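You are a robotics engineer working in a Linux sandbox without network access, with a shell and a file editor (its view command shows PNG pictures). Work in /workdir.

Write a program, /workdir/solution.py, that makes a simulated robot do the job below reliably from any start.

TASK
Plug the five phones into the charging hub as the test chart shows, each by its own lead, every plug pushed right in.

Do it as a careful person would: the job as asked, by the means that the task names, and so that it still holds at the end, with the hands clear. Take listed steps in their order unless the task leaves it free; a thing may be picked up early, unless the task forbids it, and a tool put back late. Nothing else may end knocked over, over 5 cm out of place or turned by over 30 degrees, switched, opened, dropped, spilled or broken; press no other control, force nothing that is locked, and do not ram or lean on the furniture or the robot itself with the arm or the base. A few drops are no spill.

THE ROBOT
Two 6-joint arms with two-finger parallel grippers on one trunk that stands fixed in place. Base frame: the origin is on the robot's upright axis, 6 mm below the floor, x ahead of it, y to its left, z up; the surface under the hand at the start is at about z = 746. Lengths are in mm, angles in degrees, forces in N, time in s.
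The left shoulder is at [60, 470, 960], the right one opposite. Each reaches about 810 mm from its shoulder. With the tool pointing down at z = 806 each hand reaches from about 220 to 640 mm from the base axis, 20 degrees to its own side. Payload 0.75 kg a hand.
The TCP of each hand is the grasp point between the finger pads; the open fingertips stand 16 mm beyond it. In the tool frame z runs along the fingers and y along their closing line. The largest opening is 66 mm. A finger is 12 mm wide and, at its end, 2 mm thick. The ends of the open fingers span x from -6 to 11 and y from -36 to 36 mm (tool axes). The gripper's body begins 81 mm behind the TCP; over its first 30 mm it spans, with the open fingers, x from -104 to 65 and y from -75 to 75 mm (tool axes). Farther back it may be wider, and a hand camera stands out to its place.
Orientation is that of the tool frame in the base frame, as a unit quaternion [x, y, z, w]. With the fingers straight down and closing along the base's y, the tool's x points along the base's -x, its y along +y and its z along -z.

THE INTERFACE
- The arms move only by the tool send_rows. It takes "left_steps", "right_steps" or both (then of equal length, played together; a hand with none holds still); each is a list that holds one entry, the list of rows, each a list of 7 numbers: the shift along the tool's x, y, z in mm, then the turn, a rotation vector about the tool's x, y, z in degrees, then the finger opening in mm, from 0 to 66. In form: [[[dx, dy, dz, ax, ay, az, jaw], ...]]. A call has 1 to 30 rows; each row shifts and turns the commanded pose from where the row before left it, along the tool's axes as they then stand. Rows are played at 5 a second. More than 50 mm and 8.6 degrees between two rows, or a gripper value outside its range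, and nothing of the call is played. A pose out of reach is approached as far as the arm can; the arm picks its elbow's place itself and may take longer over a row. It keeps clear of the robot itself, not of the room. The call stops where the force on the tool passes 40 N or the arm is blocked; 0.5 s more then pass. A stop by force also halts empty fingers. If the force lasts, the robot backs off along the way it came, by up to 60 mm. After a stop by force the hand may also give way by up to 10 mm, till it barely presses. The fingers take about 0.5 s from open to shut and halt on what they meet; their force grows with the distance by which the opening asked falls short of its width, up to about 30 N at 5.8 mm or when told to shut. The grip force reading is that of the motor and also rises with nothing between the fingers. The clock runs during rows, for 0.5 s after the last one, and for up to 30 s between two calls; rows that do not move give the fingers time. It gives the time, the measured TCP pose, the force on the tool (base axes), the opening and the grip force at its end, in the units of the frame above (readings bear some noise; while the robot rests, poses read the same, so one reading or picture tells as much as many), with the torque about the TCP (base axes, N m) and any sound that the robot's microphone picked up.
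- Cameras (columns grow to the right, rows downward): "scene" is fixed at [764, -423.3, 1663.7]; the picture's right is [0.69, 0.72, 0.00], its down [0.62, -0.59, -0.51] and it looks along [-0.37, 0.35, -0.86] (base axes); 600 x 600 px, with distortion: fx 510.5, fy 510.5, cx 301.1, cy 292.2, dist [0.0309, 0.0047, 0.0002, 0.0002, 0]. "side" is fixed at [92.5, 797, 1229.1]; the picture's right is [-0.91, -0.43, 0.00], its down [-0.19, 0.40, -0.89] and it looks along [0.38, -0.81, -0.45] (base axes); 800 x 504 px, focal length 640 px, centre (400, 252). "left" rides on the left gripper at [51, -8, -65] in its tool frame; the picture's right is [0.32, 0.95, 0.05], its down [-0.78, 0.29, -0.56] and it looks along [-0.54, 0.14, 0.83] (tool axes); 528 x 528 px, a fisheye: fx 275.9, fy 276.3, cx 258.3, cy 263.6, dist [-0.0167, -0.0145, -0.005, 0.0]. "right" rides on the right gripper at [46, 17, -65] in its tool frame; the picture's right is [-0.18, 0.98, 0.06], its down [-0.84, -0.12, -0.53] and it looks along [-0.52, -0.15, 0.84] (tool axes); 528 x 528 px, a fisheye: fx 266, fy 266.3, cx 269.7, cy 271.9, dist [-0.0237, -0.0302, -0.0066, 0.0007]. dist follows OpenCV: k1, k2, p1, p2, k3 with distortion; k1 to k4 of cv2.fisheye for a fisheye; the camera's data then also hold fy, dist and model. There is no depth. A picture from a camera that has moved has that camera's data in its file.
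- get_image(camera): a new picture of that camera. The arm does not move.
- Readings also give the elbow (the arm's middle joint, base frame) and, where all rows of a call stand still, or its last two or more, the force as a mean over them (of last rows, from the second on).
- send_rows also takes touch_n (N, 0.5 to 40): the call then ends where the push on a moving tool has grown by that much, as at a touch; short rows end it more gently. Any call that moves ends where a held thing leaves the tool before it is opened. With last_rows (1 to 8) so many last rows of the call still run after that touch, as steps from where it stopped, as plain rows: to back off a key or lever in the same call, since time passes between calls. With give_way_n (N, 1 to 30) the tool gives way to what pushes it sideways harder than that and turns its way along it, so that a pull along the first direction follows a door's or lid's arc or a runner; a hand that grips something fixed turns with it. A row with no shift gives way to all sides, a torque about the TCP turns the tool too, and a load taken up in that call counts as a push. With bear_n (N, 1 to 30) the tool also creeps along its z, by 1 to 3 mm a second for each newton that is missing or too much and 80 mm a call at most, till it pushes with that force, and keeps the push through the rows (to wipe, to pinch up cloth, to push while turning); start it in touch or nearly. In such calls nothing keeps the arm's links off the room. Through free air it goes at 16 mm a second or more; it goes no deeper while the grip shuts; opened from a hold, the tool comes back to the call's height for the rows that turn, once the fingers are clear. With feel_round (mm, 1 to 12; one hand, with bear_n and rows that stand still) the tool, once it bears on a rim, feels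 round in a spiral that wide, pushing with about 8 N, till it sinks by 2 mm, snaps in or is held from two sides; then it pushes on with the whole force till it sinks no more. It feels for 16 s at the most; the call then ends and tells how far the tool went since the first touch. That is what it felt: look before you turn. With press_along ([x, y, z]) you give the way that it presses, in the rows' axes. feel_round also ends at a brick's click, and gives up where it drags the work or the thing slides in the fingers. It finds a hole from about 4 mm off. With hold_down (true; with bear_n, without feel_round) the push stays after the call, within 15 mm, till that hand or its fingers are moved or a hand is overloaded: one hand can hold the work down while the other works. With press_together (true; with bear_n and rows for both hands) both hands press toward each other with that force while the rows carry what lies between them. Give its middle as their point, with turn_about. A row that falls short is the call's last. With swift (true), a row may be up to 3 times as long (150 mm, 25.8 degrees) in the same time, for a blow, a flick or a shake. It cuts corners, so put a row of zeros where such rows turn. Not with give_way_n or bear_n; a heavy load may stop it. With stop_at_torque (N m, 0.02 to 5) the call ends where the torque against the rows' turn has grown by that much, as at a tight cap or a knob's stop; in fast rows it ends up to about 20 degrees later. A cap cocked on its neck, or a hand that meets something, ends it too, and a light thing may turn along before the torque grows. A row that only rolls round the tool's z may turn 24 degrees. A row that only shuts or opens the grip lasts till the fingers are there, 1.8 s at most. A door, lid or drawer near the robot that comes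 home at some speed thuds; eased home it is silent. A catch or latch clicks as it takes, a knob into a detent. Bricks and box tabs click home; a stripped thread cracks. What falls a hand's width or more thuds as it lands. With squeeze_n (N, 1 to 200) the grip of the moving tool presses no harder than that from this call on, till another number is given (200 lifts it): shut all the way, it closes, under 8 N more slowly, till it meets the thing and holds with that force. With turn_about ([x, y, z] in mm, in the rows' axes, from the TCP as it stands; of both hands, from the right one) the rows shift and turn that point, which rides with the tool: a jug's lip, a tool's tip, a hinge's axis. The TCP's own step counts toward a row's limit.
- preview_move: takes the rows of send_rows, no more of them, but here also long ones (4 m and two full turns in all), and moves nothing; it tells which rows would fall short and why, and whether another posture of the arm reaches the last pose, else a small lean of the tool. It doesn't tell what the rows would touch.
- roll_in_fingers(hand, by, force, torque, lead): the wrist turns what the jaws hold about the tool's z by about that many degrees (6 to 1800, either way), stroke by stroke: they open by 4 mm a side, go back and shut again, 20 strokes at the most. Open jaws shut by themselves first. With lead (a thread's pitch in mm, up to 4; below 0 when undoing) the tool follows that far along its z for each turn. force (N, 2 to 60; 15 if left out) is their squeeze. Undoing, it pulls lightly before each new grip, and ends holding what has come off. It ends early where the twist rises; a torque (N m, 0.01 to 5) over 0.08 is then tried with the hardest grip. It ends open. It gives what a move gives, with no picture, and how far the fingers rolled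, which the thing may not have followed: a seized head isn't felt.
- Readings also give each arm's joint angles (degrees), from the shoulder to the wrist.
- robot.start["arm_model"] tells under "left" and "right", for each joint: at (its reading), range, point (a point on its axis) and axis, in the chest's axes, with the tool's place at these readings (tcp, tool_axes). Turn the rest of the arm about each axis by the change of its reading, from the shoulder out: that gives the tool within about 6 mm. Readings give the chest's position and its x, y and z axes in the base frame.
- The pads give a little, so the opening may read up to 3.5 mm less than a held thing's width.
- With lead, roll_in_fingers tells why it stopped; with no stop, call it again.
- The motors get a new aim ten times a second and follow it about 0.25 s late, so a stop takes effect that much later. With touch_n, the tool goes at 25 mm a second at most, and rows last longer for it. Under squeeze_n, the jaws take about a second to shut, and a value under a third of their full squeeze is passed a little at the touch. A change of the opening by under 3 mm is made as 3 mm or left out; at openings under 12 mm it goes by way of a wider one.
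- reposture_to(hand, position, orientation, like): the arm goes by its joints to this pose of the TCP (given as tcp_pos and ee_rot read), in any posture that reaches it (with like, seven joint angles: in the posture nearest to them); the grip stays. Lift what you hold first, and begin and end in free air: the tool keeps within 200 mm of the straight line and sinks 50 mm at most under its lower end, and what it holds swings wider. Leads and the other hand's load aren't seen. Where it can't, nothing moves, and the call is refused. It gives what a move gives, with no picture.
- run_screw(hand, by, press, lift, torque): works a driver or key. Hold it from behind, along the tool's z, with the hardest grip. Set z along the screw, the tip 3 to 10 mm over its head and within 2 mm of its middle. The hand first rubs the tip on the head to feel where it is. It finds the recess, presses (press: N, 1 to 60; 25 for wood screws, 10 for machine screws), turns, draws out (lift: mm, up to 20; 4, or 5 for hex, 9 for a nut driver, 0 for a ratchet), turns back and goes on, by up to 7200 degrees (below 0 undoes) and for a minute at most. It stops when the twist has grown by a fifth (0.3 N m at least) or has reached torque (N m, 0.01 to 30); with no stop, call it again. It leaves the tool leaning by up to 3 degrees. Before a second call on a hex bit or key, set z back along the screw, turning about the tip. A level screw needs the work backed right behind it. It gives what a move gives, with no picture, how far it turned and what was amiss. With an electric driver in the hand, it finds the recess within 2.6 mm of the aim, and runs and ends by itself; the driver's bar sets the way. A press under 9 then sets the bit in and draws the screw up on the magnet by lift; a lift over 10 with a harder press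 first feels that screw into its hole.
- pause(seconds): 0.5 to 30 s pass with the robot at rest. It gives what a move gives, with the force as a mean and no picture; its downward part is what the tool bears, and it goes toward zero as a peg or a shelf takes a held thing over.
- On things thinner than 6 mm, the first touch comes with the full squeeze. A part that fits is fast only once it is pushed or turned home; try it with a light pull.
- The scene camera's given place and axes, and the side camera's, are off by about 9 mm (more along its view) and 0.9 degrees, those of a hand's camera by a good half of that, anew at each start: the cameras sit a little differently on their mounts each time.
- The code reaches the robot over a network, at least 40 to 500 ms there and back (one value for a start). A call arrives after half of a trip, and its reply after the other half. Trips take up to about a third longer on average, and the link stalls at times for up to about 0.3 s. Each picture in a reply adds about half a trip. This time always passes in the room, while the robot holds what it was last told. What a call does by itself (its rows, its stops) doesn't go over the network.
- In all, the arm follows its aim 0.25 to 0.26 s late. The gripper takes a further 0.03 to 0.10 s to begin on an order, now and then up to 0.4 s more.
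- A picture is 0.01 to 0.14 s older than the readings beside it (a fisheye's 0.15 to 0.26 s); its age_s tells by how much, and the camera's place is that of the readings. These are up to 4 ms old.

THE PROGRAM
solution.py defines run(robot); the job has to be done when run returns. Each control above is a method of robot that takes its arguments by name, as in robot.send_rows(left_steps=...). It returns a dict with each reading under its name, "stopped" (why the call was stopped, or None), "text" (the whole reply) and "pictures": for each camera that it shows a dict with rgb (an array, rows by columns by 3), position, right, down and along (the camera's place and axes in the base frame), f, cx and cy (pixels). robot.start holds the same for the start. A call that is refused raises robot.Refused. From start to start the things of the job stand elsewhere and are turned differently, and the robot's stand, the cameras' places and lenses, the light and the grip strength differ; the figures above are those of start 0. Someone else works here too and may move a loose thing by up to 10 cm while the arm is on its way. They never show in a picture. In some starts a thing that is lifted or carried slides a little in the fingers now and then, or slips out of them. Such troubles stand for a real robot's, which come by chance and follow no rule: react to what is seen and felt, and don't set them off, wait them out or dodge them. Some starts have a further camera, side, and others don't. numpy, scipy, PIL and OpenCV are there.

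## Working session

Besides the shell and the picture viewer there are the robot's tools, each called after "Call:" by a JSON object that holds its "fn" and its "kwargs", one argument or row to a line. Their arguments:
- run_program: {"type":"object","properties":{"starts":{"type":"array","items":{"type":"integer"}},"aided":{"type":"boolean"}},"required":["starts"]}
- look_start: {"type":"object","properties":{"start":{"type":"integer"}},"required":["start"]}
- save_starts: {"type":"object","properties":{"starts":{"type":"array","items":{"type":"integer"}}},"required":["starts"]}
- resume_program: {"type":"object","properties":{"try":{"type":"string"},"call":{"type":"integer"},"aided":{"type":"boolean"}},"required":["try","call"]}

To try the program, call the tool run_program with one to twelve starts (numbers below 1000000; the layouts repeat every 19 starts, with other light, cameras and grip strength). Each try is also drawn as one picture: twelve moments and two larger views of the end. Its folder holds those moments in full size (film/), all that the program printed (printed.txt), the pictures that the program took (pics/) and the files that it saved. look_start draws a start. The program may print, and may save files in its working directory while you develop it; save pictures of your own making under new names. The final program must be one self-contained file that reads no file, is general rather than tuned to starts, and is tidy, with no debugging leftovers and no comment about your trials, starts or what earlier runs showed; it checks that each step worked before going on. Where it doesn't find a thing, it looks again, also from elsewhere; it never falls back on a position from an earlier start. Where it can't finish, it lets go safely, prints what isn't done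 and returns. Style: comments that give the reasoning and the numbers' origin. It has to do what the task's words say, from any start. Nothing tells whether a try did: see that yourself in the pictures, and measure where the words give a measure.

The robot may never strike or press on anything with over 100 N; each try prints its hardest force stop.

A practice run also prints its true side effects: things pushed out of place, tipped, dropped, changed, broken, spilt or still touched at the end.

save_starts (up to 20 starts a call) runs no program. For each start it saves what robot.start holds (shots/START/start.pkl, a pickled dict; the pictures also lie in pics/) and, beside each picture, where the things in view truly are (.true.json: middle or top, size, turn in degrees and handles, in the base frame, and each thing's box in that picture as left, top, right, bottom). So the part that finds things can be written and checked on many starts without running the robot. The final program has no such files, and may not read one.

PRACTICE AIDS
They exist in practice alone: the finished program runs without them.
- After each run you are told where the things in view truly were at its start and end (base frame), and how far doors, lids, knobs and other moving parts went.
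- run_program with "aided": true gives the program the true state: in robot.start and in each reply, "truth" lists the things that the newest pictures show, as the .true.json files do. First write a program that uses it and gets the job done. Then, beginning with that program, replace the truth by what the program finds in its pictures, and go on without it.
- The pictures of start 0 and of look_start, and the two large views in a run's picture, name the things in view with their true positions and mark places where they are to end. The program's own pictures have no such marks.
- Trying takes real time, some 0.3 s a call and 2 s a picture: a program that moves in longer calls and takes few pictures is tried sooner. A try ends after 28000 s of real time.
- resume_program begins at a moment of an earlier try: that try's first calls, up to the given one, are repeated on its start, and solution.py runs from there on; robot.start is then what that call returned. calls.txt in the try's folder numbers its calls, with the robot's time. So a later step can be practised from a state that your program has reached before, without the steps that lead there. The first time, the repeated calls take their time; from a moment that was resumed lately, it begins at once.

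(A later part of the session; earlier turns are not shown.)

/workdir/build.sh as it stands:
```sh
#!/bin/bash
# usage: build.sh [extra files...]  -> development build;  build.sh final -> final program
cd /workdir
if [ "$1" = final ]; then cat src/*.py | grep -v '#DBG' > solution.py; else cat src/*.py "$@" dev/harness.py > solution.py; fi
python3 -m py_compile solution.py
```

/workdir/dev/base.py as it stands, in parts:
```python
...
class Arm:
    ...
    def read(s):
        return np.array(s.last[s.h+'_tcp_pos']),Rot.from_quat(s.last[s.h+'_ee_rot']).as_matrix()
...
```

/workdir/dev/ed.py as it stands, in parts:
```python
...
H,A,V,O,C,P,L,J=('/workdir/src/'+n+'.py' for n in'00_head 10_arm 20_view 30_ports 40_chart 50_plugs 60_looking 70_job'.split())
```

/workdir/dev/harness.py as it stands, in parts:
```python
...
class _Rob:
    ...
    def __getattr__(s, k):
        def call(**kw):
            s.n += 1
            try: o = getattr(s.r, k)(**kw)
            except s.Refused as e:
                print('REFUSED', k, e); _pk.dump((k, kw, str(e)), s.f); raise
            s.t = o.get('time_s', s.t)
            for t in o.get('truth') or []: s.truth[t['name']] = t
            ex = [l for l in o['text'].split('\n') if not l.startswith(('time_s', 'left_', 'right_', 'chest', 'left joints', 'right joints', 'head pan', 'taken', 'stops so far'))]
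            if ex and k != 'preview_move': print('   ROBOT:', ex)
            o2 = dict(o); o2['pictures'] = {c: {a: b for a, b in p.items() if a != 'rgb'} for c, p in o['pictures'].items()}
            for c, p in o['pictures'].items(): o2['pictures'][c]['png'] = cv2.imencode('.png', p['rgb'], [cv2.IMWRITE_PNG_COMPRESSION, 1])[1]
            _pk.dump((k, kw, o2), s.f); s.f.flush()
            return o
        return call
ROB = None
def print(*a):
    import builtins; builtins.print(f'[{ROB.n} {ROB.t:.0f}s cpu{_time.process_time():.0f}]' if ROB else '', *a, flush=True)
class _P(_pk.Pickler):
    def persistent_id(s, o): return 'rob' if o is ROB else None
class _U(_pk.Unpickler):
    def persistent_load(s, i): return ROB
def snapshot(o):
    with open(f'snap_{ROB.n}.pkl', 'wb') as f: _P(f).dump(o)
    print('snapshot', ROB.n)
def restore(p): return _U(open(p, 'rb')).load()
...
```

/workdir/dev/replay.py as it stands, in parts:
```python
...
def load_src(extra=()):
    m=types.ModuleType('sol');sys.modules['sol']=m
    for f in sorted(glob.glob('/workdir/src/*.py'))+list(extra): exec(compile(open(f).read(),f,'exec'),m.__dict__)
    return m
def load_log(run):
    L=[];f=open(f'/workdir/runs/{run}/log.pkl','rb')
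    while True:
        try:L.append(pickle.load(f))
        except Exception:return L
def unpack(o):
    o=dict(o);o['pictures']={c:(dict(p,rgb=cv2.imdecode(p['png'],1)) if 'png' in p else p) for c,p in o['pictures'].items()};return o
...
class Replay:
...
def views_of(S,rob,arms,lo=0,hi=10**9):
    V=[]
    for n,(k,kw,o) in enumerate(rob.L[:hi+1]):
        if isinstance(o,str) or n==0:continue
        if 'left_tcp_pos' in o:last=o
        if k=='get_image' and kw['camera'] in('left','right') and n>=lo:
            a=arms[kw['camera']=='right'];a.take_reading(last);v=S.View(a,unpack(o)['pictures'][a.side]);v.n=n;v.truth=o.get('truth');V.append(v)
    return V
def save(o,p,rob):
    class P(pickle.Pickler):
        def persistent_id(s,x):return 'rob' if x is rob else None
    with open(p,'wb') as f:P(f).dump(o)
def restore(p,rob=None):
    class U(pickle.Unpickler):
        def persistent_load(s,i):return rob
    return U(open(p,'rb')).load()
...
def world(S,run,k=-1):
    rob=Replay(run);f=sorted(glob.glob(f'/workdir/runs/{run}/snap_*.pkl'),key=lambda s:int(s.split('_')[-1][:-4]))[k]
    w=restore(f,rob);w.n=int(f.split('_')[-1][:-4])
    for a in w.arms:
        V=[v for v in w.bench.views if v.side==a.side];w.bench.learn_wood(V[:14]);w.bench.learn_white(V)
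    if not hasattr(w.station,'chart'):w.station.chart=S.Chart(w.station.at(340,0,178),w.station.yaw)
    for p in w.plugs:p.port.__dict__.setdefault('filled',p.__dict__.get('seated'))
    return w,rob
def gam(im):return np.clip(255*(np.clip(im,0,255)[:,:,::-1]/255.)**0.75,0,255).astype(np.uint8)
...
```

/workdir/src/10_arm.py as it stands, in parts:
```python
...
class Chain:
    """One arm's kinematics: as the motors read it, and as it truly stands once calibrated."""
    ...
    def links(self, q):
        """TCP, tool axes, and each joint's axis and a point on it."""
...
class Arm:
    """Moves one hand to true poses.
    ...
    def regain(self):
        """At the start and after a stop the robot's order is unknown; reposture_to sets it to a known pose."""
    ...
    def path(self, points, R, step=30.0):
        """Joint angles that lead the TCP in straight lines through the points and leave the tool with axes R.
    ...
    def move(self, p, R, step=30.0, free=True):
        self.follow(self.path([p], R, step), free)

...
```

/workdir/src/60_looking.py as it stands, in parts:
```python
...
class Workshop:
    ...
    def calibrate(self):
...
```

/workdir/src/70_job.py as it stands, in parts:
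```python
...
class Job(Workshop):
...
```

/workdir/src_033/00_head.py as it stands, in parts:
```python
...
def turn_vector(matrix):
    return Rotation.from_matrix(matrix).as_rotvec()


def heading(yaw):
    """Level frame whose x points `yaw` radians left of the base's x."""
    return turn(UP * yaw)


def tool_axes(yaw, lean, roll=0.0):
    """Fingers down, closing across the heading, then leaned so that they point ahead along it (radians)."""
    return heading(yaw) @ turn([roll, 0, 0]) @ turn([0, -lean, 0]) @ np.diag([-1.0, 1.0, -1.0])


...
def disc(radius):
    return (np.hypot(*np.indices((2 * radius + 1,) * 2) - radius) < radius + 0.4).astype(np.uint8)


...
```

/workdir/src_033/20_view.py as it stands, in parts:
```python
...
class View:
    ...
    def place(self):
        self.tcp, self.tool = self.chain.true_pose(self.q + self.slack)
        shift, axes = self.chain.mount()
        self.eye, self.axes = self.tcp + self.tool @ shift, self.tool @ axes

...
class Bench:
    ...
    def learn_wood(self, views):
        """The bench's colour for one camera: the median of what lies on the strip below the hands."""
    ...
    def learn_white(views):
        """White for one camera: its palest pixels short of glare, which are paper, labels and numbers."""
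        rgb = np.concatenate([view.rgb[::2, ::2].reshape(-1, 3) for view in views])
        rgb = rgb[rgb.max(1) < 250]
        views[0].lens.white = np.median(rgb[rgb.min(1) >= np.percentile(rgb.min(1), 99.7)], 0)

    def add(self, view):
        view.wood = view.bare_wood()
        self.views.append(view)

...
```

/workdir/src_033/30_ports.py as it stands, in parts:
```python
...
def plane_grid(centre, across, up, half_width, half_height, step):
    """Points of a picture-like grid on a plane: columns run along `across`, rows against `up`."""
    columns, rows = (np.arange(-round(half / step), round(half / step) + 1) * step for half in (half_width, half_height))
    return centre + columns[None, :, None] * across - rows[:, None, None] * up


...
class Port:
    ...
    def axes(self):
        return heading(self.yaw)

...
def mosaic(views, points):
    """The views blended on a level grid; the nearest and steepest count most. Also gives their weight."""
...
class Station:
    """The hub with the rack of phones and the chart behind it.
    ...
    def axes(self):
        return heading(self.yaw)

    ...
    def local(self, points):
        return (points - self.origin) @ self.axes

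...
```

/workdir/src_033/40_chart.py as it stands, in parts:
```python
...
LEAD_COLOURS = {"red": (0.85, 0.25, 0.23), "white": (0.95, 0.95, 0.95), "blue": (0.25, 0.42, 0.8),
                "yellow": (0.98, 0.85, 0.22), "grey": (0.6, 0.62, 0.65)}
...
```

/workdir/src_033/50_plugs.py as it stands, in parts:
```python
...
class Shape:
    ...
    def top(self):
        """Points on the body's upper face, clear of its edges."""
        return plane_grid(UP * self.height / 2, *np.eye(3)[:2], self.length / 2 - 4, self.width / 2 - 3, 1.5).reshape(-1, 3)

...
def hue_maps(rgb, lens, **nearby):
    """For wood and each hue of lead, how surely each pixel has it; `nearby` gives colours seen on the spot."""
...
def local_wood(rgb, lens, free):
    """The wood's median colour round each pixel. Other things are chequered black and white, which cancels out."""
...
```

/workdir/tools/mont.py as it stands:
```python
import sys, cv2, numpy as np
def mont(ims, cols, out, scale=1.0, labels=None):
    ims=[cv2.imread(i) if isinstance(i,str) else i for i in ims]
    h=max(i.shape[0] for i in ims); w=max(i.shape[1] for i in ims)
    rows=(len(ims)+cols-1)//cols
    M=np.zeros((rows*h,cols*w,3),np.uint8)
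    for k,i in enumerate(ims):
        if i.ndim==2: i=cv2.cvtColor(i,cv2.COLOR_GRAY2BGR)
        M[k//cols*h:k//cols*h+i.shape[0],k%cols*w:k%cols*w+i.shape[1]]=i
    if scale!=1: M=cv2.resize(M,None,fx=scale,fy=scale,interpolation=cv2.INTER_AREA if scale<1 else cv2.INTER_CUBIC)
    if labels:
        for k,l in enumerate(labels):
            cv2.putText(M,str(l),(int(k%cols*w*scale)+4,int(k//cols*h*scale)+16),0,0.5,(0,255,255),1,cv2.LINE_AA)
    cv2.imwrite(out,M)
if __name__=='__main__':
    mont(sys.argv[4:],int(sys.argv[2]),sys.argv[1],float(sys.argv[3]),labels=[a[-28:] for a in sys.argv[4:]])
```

```bash
cd /workdir/dev && cat > t61.py <<'EOT'
from replay import *
S=load_src();OK=[];BAD=[]
for d in sorted(sum((glob.glob('/workdir/runs/'+a+'_start*') for a in sys.argv[1:]),[])):
    run=os.path.basename(d);L=load_log(run);C={s:S.Chain(L[0][2],s) for s in('left','right')}
    for n,(k,kw,o) in enumerate(L):
        if k!='send_rows' or isinstance(o,str):continue
        s='left' if 'left_steps' in kw else 'right';q=np.radians(o[s+'_joint angles'])[S.JOINTS];tcp,R,ax,P=C[s].links(q)
        row=(run,n,s,tcp.round(),R[:,2].round(2),P[2].round(),P[3].round(),P[4].round(),np.degrees(q).round())
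        if "robot's body" in o['text'] or 'out of reach' in o['text']:BAD.append(row+([l for l in o['text'].split('\n') if 'out of reach' in l][0][-75:],len(kw[s+'_steps'][0])))
        else:OK.append(row)
for b in BAD:print(*b)
OK.sort(key=lambda r:np.hypot(*r[7][:2]))
print()
for b in OK[:40:3]:print(*b)
print(C['right'].points,C['right'].tcp)
EOT
python3 t61.py 029 033 | sed -E 's/ +/ /g; s/\. / /g; s/_start/_/; s/the arm would meet the//'
```

```text
033_48 767 right [300 102 776.] [ 0.76 0.07 -0.65] [ 106 -178 1037.] [134 0 950.] [148 89 906.] [ 81 64 52 -56 63 48.] ow 3:  robot's body; short by 9.0 mm and 0.0 degrees) 7
033_48 787 right [300 73 774.] [ 0.76 0.07 -0.65] [ 108 -188 1069.] [135 -24 959.] [149 58 904.] [ 80 58 66 -59 58 54.] ow 3:  robot's body; short by 9.0 mm and 0.0 degrees) 7
033_52 555 right [287 12 811.] [ 0.7 -0.26 -0.67] [ 105 -196 1088.] [133 -23 992.] [148 64 944.] [ 81 54 64 -48 79 45.] w 2:  robot's body; short by 21.0 mm and 7.0 degrees) 10
033_52 557 right [287 13 812.] [ 0.7 -0.26 -0.67] [ 105 -196 1089.] [133 -23 994.] [148 64 946.] [ 81 54 64 -48 79 45.] ow 2:  robot's body; short by 3.0 mm and 0.0 degrees) 6
033_52 603 right [257 -81 801.] [ 0.48 0.13 -0.87] [ 109 -293 1204.] [ 144 -168 1051.] [ 161 -106 975.] [ 74 26 114 -49 34 107.] w 11:  robot's body; short by 5.0 mm and 0.0 degrees) 15
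033_52 608 right [256 -81 802.] [ 0.48 0.13 -0.87] [ 109 -293 1205.] [ 144 -169 1052.] [ 161 -107 975.] [ 74 26 114 -49 34 104.] 11:  robot's body; short by 11.0 mm and 1.0 degrees) 15
033_52 656 right [ 300 -232 787.] [ 0.73 0.06 -0.68] [ 126 -312 1214.] [ 144 -267 1020.] [ 154 -244 923.] [ 68 23 143 -103 42 107.] ow 4:  robot's body; short by 4.0 mm and 0.0 degrees) 7
033_52 665 right [258 -79 796.] [ 0.42 0.17 -0.89] [ 116 -295 1205.] [ 155 -173 1051.] [ 174 -113 974.] [ 72 26 115 -45 30 84.] w 14:  robot's body; short by 6.0 mm and 3.0 degrees) 20
033_52 679 right [ 298 -198 810.] [ 0.74 0.1 -0.66] [ 113 -321 1222.] [ 137 -252 1036.] [ 149 -218 943.] [ 70 20 139 -96 42 102.] w 4:  robot's body; short by 11.0 mm and 1.0 degrees) 11
033_52 681 right [ 298 -199 810.] [ 0.74 0.09 -0.66] [ 113 -321 1222.] [ 137 -252 1035.] [ 149 -218 942.] [ 70 20 139 -96 42 101.] w 2:  robot's body; short by 15.0 mm and 3.0 degrees) 6
033_52 685 right [ 298 -199 810.] [ 0.74 0.09 -0.66] [ 113 -321 1222.] [ 137 -252 1035.] [ 149 -218 942.] [ 70 20 139 -96 42 101.] w 1:  robot's body; short by 10.0 mm and 0.0 degrees) 7
033_52 742 right [ 286 -203 811.] [ 0.64 0.11 -0.76] [ 110 -345 1234.] [ 143 -265 1054.] [ 159 -225 963.] [ 68 15 140 -88 34 89.] ow 9:  robot's body; short by 1.0 mm and 3.0 degrees) 14
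033_52 744 right [ 287 -202 813.] [ 0.65 0.11 -0.76] [ 110 -345 1234.] [ 142 -265 1054.] [ 158 -225 964.] [ 68 15 140 -88 34 89.] ow 2:  robot's body; short by 2.0 mm and 4.0 degrees) 7
033_52 754 right [257 -79 803.] [ 0.47 0.19 -0.86] [ 110 -298 1208.] [ 145 -178 1052.] [ 162 -118 974.] [ 74 25 117 -54 30 100.] 12:  robot's body; short by 10.0 mm and 1.0 degrees) 16

033_52 561 right [266 19 848.] [ 0.71 -0.24 -0.66] [ 92 -203 1105.] [ 114 -22 1021.] [124 68 980.] [ 83 50 64 -48 82 44.]
033_52 559 right [287 13 812.] [ 0.7 -0.26 -0.67] [ 105 -196 1089.] [133 -23 994.] [148 64 946.] [ 81 54 64 -48 79 45.]
033_48 783 right [310 73 772.] [ 0.76 0.07 -0.65] [ 113 -188 1066.] [144 -23 957.] [159 59 902.] [ 79 58 65 -60 58 54.]
033_48 781 right [310 73 820.] [ 0.76 0.07 -0.65] [ 111 -200 1094.] [143 -27 998.] [159 60 951.] [ 79 53 66 -57 61 49.]
033_48 763 right [310 103 771.] [ 0.76 0.07 -0.65] [ 112 -177 1032.] [143 -0 945.] [158 89 901.] [ 80 65 51 -56 62 47.]
033_48 766 right [311 102 760.] [ 0.76 0.07 -0.65] [ 112 -176 1024.] [144 0 934.] [159 88 889.] [ 80 67 50 -56 62 48.]
029_38 608 left [281 68 806.] [ 0.49 0.17 -0.85] [ 120 255 1169.] [ 162 108 1041.] [183 34 977.] [ 74 36 94 -38 58 119.]
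029_35 245 right [290 50 806.] [ 0.5 0.25 -0.83] [ 125 -235 1145.] [ 169 -78 1029.] [190 0 972.] [ 74 42 84 -42 38 75.]
029_35 242 right [289 52 784.] [ 0.5 0.25 -0.83] [ 127 -227 1133.] [ 169 -75 1011.] [190 2 950.] [ 75 44 84 -44 36 78.]
029_35 241 right [291 51 799.] [ 0.5 0.25 -0.83] [ 126 -233 1141.] [ 169 -77 1023.] [191 1 964.] [ 74 42 84 -43 38 77.]
033_48 709 right [341 42 760.] [ 0.76 0.07 -0.65] [ 131 -197 1079.] [170 -46 953.] [190 29 891.] [ 75 56 73 -64 53 58.]
029_38 523 right [286 83 807.] [ 0.47 0.21 -0.86] [ 125 -216 1118.] [ 170 -45 1025.] [192 41 979.] [ 76 48 70 -33 47 68.]
029_38 556 left [292 75 768.] [ 0.49 0.18 -0.85] [ 131 241 1150.] [ 173 107 1009.] [194 39 938.] [ 73 40 95 -40 54 122.]
029_38 622 left [294 75 769.] [ 0.5 0.17 -0.85] [ 132 242 1151.] [ 174 108 1010.] [195 40 939.] [ 72 40 95 -40 54 122.]
[[ 59.85 -470.09 912.1 ]
 [ 59.85 -470.09 960.1 ]
 [ 37.15 -450.7 1264.5 ]
 [ 188.96 -580.78 1258.8 ]
 [ 264.86 -645.77 1256 ]
 [ 263.16 -644.77 1151.2 ]] [ 261.76 -643.77 1056.3 ]
```

View /workdir/start0/pics/000_scene.png

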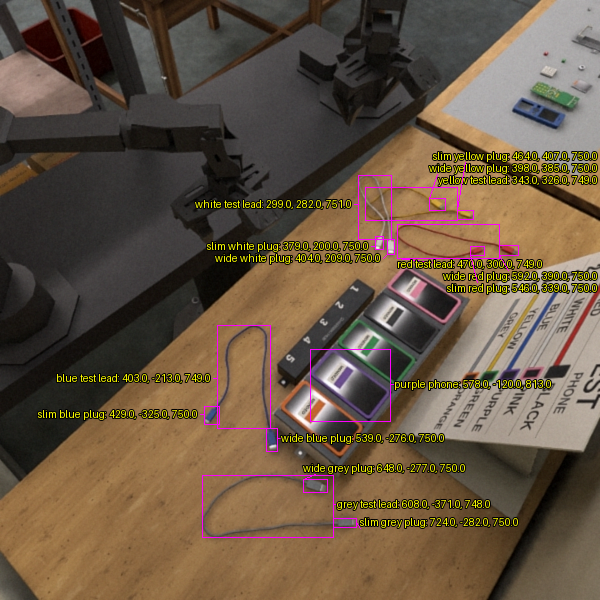

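```bash
cd /workdir/dev && cat > t62.py <<'EOT'
from replay import *
S=load_src();OK=[];BAD=[]
for d in sorted(sum((glob.glob('/workdir/runs/'+a+'_start*') for a in sys.argv[1:]),[])):
    run=os.path.basename(d);L=load_log(run);C={s:S.Chain(L[0][2],s) for s in('left','right')}
    for n,(k,kw,o) in enumerate(L):
        if k!='send_rows' or isinstance(o,str):continue
        s='left' if 'left_steps' in kw else 'right';q=np.radians(o[s+'_joint angles'])[S.JOINTS];tcp,R,ax,P=C[s].links(q)
        row=(run,n,s,tcp.round(),(tcp+R@C[s].given_mount[0]).round(),P[4].round(),P[5].round())
        (BAD if "robot's body" in o['text'] else OK).append(row)
for b in BAD:print(*b)
OK=[r for r in OK if not(r[0]=='033_start52' and r[1]>550)]
OK.sort(key=lambda r:r[4][0])
print()
for b in OK[:60:4]:print(*b)
EOT
python3 t62.py 029 033 | sed -E 's/ +/ /g; s/\. / /g; s/_start/_/; s/the arm would meet the//'
```

```text
033_48 767 right [300 102 776.] [224 65 789.] [148 89 906.] [228 96 838.]
033_48 787 right [300 73 774.] [225 35 787.] [149 58 904.] [229 66 836.]
033_52 555 right [287 12 811.] [206 0 832.] [148 64 944.] [221 37 874.]
033_52 557 right [287 13 812.] [206 1 834.] [148 64 946.] [221 37 876.]
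033_52 603 right [257 -81 801.] [181 -76 838.] [ 161 -106 975.] [211 -93 884.]
033_52 608 right [256 -81 802.] [180 -78 838.] [ 161 -107 975.] [211 -93 884.]
033_52 656 right [ 300 -232 787.] [ 223 -265 801.] [ 154 -244 923.] [ 230 -238 851.]
033_52 665 right [258 -79 796.] [184 -92 834.] [ 174 -113 974.] [218 -95 880.]
033_52 679 right [ 298 -198 810.] [ 221 -232 822.] [ 149 -218 943.] [ 227 -208 873.]
033_52 681 right [ 298 -199 810.] [ 221 -233 821.] [ 149 -218 942.] [ 227 -208 873.]
033_52 685 right [ 298 -199 810.] [ 221 -233 821.] [ 149 -218 942.] [ 227 -208 873.]
033_52 742 right [ 286 -203 811.] [ 213 -240 834.] [ 159 -225 963.] [ 225 -214 884.]
033_52 744 right [ 287 -202 813.] [ 214 -239 835.] [ 158 -225 964.] [ 226 -213 885.]
033_52 754 right [257 -79 803.] [180 -87 837.] [ 162 -118 974.] [212 -97 884.]

033_52 539 right [254 37 789.] [196 8 842.] [ 213 -112 915.] [234 -34 849.]
033_52 537 right [261 54 756.] [203 26 809.] [218 -94 883.] [241 -16 816.]
029_35 152 right [ 281 -222 768.] [ 205 -194 795.] [ 178 -202 938.] [ 232 -212 849.]
029_35 154 right [ 284 -222 805.] [ 207 -194 832.] [ 180 -202 974.] [ 235 -212 885.]
029_38 523 right [286 83 807.] [208 59 833.] [192 41 979.] [241 63 889.]
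029_38 693 right [292 112 794.] [211 105 819.] [191 89 964.] [244 101 875.]
029_35 243 right [289 53 773.] [212 24 797.] [190 1 938.] [242 29 851.]
029_38 691 right [292 113 794.] [212 105 820.] [191 89 964.] [244 102 875.]
029_35 245 right [290 50 806.] [213 21 830.] [190 0 972.] [243 27 885.]
029_38 617 left [283 78 765.] [213 112 794.] [199 137 937.] [243 106 847.]
029_38 602 left [291 45 832.] [214 38 860.] [ 187 53 1002.] [242 49 913.]
029_38 504 left [282 68 807.] [215 29 836.] [184 34 978.] [235 52 888.]
029_38 536 right [295 62 832.] [215 72 857.] [ 191 62 1002.] [245 62 913.]
029_38 509 right [296 90 795.] [216 101 821.] [192 89 965.] [246 90 876.]
029_38 641 right [293 89 794.] [216 112 820.] [190 105 965.] [244 97 875.]
```

```bash
cd /workdir && cat > dev/exp_body.py <<'EOT'
def run(robot):
    import re
    for side in ('right','left'):
        arm=Arm(robot,side);arm.regain()
        other=Arm(robot,'left' if side=='right' else 'right');other.regain();other.move([330,other.sign*430,1030],tool_axes(0,0))
        arm.move([400,arm.sign*150,950],tool_axes(0,.3))
        for y,z,yaw,lean,roll in [(100,z,yaw,lean,0) for z in(760,800,850,900) for yaw in(-60,0,40) for lean in(0,25,45)]+[(100,770,yaw,lean,r) for yaw in(-50,0) for lean in(15,35) for r in(-45,45)]+[(y,770,0,30,0) for y in(-50,0,200,300)]:
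            R=tool_axes(*np.radians([arm.sign*yaw,lean,roll]));p=np.array([350.,arm.sign*y,z])
            rows=[[*((p-arm.ordered_p)@arm.ordered_R),*np.degrees(turn_vector(arm.ordered_R.T@R)),20]]+[[*(np.array([-5.,0,0])@R),0,0,0,20]]*29
            try:t=robot.preview_move(**{side+'_steps':[[list(map(float,r)) for r in rows]]})['text']
            except robot.Refused as e:t=str(e)
            print('P',side,y,z,yaw,lean,roll,'|',t.replace('\n',' ')[:420])
EOT
./build.sh dev/exp_body.py
```

```text
(no output)
```

Call:
{"fn": "run_program", "kwargs": {
  "starts": [52],
  "aided": true
}}

```text
start 52: the program ran to its end; ended at 35 s after 104 calls; force stops 0; side effects: none; picture: runs/034_start52/film.png
truly, at the start (base frame, mm): red test lead middle [353.0, 317.0, 733.0]; wide red plug middle [485.0, 335.0, 734.0], turned -64.0 degrees; slim red plug middle [445.0, 349.0, 734.0], turned -124.0 degrees; white test lead middle [331.0, 202.0, 732.0]; wide white plug middle [459.0, 213.0, 734.0], turned -106.0 degrees; slim white plug middle [435.0, 116.0, 734.0], turned -132.0 degrees; blue test lead middle [346.0, -319.0, 732.0]; wide blue plug middle [502.0, -343.0, 734.0], turned -109.0 degrees; slim blue plug middle [405.0, -332.0, 734.0], turned -53.0 degrees; yellow test lead middle [484.0, 253.0, 733.0]; wide yellow plug middle [640.0, 281.0, 734.0], turned -84.0 degrees; slim yellow plug middle [554.0, 250.0, 734.0], turned -61.0 degrees; grey test lead middle [341.0, -475.0, 733.0]; wide grey plug middle [437.0, -387.0, 734.0], turned -40.0 degrees; slim grey plug middle [451.0, -441.0, 734.0], turned -71.0 degrees; purple phone middle [547.0, -138.0, 798.0], turned -91.0 degrees
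truly, at the end (base frame, mm): red test lead middle [353.0, 317.0, 733.0]; wide red plug middle [485.0, 335.0, 734.0], turned -64.0 degrees; slim red plug middle [445.0, 349.0, 734.0], turned -124.0 degrees; white test lead middle [331.0, 202.0, 732.0]; wide white plug middle [459.0, 213.0, 734.0], turned -106.0 degrees; slim white plug middle [435.0, 116.0, 734.0], turned -132.0 degrees; blue test lead middle [346.0, -319.0, 732.0]; wide blue plug middle [502.0, -343.0, 734.0], turned -109.0 degrees; slim blue plug middle [405.0, -332.0, 734.0], turned -53.0 degrees; yellow test lead middle [484.0, 253.0, 733.0]; wide yellow plug middle [640.0, 281.0, 734.0], turned -84.0 degrees; slim yellow plug middle [554.0, 250.0, 734.0], turned -61.0 degrees; grey test lead middle [341.0, -475.0, 733.0]; wide grey plug middle [437.0, -387.0, 734.0], turned -40.0 degrees; slim grey plug middle [451.0, -441.0, 734.0], turned -71.0 degrees; pink phone middle [552.0, 112.0, 798.0], turned -91.0 degrees
```

```bash
cd /workdir && sed -n 2,3p runs/034_start52/out.txt | cut -c1-520; python3 - <<'EOT'
import re
o=[]
for l in open('/workdir/runs/034_start52/out.txt'):
    if ' P ' in l:
        a,t=l.split(' P ')[1].split('|');m=re.search(r'rows? (\d+)',t)
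        o.append(f"{a[0]}{a[a.index(' '):]}>{350-5*(int(m[1])-1) if m else None}{'b' if 'body' in t else '?'}")
print('; '.join(o[:48]))
EOT
```

```text
[6 7s cpu1] P right 100 760 -60 25 0 | right hand would fall short: row 19, 20, 21, 22, 23, 24, 25, 26, 27, 28, 29, 30 (row 19: the arm would meet the robot's body; short by 8.0 mm and 0.0 degrees; no clear posture reaches the last pose from here)
[7 7s cpu1] P right 100 760 -60 45 0 | right hand would fall short: row 1, 2, 3, 4, 5, 6, 7, 8, 9, 10, 11, 12, 13, 14, 15, 16, 17, 18, 19, 20, 21, 22, 23, 24, 25, 26, 27, 28, 29, 30 (row 1: the arm can't take that pose from this posture; short by 69.0 mm and 20.0 degrees; no clear posture reaches the last pose from here)
r 100 760 -60 0 0 >245b; r 100 760 -60 25 0 >260b; r 100 760 -60 45 0 >350?; r 100 760 0 0 0 >230b; r 100 760 0 25 0 >265b; r 100 760 0 45 0 >305b; r 100 760 40 0 0 >230b; r 100 760 40 25 0 >260b; r 100 760 40 45 0 >280b; r 100 800 -60 0 0 >230b; r 100 800 -60 25 0 >245b; r 100 800 -60 45 0 >255b; r 100 800 0 0 0 >None?; r 100 800 0 25 0 >220b; r 100 800 0 45 0 >275b; r 100 800 40 0 0 >220b; r 100 800 40 25 0 >245b; r 100 800 40 45 0 >255b; r 100 850 -60 0 0 >210b; r 100 850 -60 25 0 >205b; r 100 850 -60 45 0 >350?; r 100 850 0 0 0 >None?; r 100 850 0 25 0 >None?; r 100 850 0 45 0 >None?; r 100 850 40 0 0 >None?; r 100 850 40 25 0 >None?; r 100 850 40 45 0 >None?; r 100 900 -60 0 0 >None?; r 100 900 -60 25 0 >None?; r 100 900 -60 45 0 >None?; r 100 900 0 0 0 >None?; r 100 900 0 25 0 >None?; r 100 900 0 45 0 >None?; r 100 900 40 0 0 >None?; r 100 900 40 25 0 >None?; r 100 900 40 45 0 >None?; r 100 770 -50 15 -45 >285b; r 100 770 -50 15 45 >205b; r 100 770 -50 35 -45 >330b; r 100 770 -50 35 45 >230b; r 100 770 0 15 -45 >255b; r 100 770 0 15 45 >255b; r 100 770 0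 35 -45 >285b; r 100 770 0 35 45 >350?; r -50 770 0 30 0 >270b; r 0 770 0 30 0 >270b; r 200 770 0 30 0 >270b; r 300 770 0 30 0 >270b
```

```bash
cd /workdir/dev && cat > t63.py <<'EOT'
# which lead lies over which at the start
from replay import *
import itertools,collections,re
from multiprocessing import Pool
S=load_src()
def over(plan,top,low):
    m=plan.maps[low];gap=cv2.morphologyEx(m,cv2.MORPH_BLACKHAT,S.disc(4))
    return gap
K=[]
for yaw in np.radians(range(0,180,15)):
    al,ac=np.tensordot(S.heading(-yaw)[:2,:2],np.indices((27,27))-13,1)
    K.append([(b/b.sum()).astype(np.float32) for b in((abs(ac)<1.2)*(abs(al-c)<r) for c,r in((-8.5,3.5),(8.5,3.5)))])
def one(d):
    run=os.path.basename(d)
    if not glob.glob(d+'/snap_*'):return ''
    w,rob=world(S,run,0);C=collections.Counter()
    for v in w.bench.views:
        plan=w.plan(v,v.eye+200*v.axes[:,2],150);near=np.linalg.norm(plan.points-v.eye,axis=-1)<330
        for low in('red','white','blue','yellow'):
            thru=np.max([np.minimum(*(cv2.filter2D(plan.maps[low],-1,k) for k in ks)) for ks in K],0)>.6
            for top in('red','white','blue','yellow'):
                if top!=low:
                    hit=thru&(plan.maps[top]>.7)&near
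                    for sd in(1,-1):C[sd,top[0]+'/'+low[0]]+=int((hit&(sd*w.station.local(plan.points)[...,1]>0)).sum()>1)
    order=[m[0] for m in re.findall(r'===== the \w+ (\w)',open(d+'/out.txt').read())]
    return run[:3]+' '+run[9:]+f' L{int(run[9:])%19} '+''.join(dict.fromkeys(order))+' '+' '.join(f"{'L' if k[0]>0 else 'R'}:{k[1]}={n}" for k,n in sorted(C.items()) if n)
print('\n'.join(Pool().map(one,sorted(sum((glob.glob('/workdir/runs/'+a+'_start*') for a in sys.argv[1:]),[])))))
EOT
time python3 t63.py 029 033
```

```text
029 31 L12 bywrg R:b/w=4 R:w/b=7 L:y/w=4
029 35 L16 bywgr R:b/w=3 R:w/b=7 L:r/w=3 L:w/r=5 L:y/w=1
029 36 L17 bywgr R:w/b=7
029 37 L18 bywgr R:b/w=5 R:w/b=11 L:r/w=4 L:w/r=4 L:w/y=1
029 38 L0 bywrg R:b/w=2 R:w/b=4 L:w/r=1 L:w/y=12 L:y/w=10
029 39 L1 bywrg R:b/w=9 R:w/b=14 L:w/y=2
029 40 L2 bywrg R:b/w=5 R:w/b=9 L:w/r=9 L:y/w=1
029 41 L3 bywrg R:b/w=6 R:w/b=17
029 42 L4 bywrg R:b/w=5 R:w/b=14 R:w/y=1 R:y/w=1
029 43 L5 bywrg R:b/w=7 R:w/b=12 L:w/y=5 L:y/r=3 L:y/w=2
033 44 L6 bywrg R:b/w=7 R:w/b=16 L:r/w=11
033 45 L7 bywgr R:b/w=5 R:w/b=12 R:y/w=2 L:w/r=8
033 46 L8 bywgr R:b/w=9 R:w/b=13 L:r/y=4 L:y/r=5
033 47 L9 bywrg R:b/w=5 R:w/b=10 L:r/w=3 L:w/r=2
033 48 L10 bywgr R:b/w=13 R:w/b=14 L:y/r=14 L:y/w=1
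033 49 L11 bywrg R:b/w=6 R:w/b=16
033 50 L12 bywrg R:b/w=5 R:w/b=10 L:y/r=9 L:y/w=5
033 51 L13 wgbyr R:b/w=6 R:w/b=9 L:r/w=1 L:y/r=1
033 52 L14 wgbyr R:b/w=7 R:w/b=10 L:w/y=1 L:y/r=1 L:y/w=9
033 53 L15 bywgr R:b/w=7 R:w/b=11 L:r/w=1
033 54 L16 bywgr R:b/w=7 R:w/b=7

real	5m21.365s
user	9m11.739s
sys	0m1.514s
```

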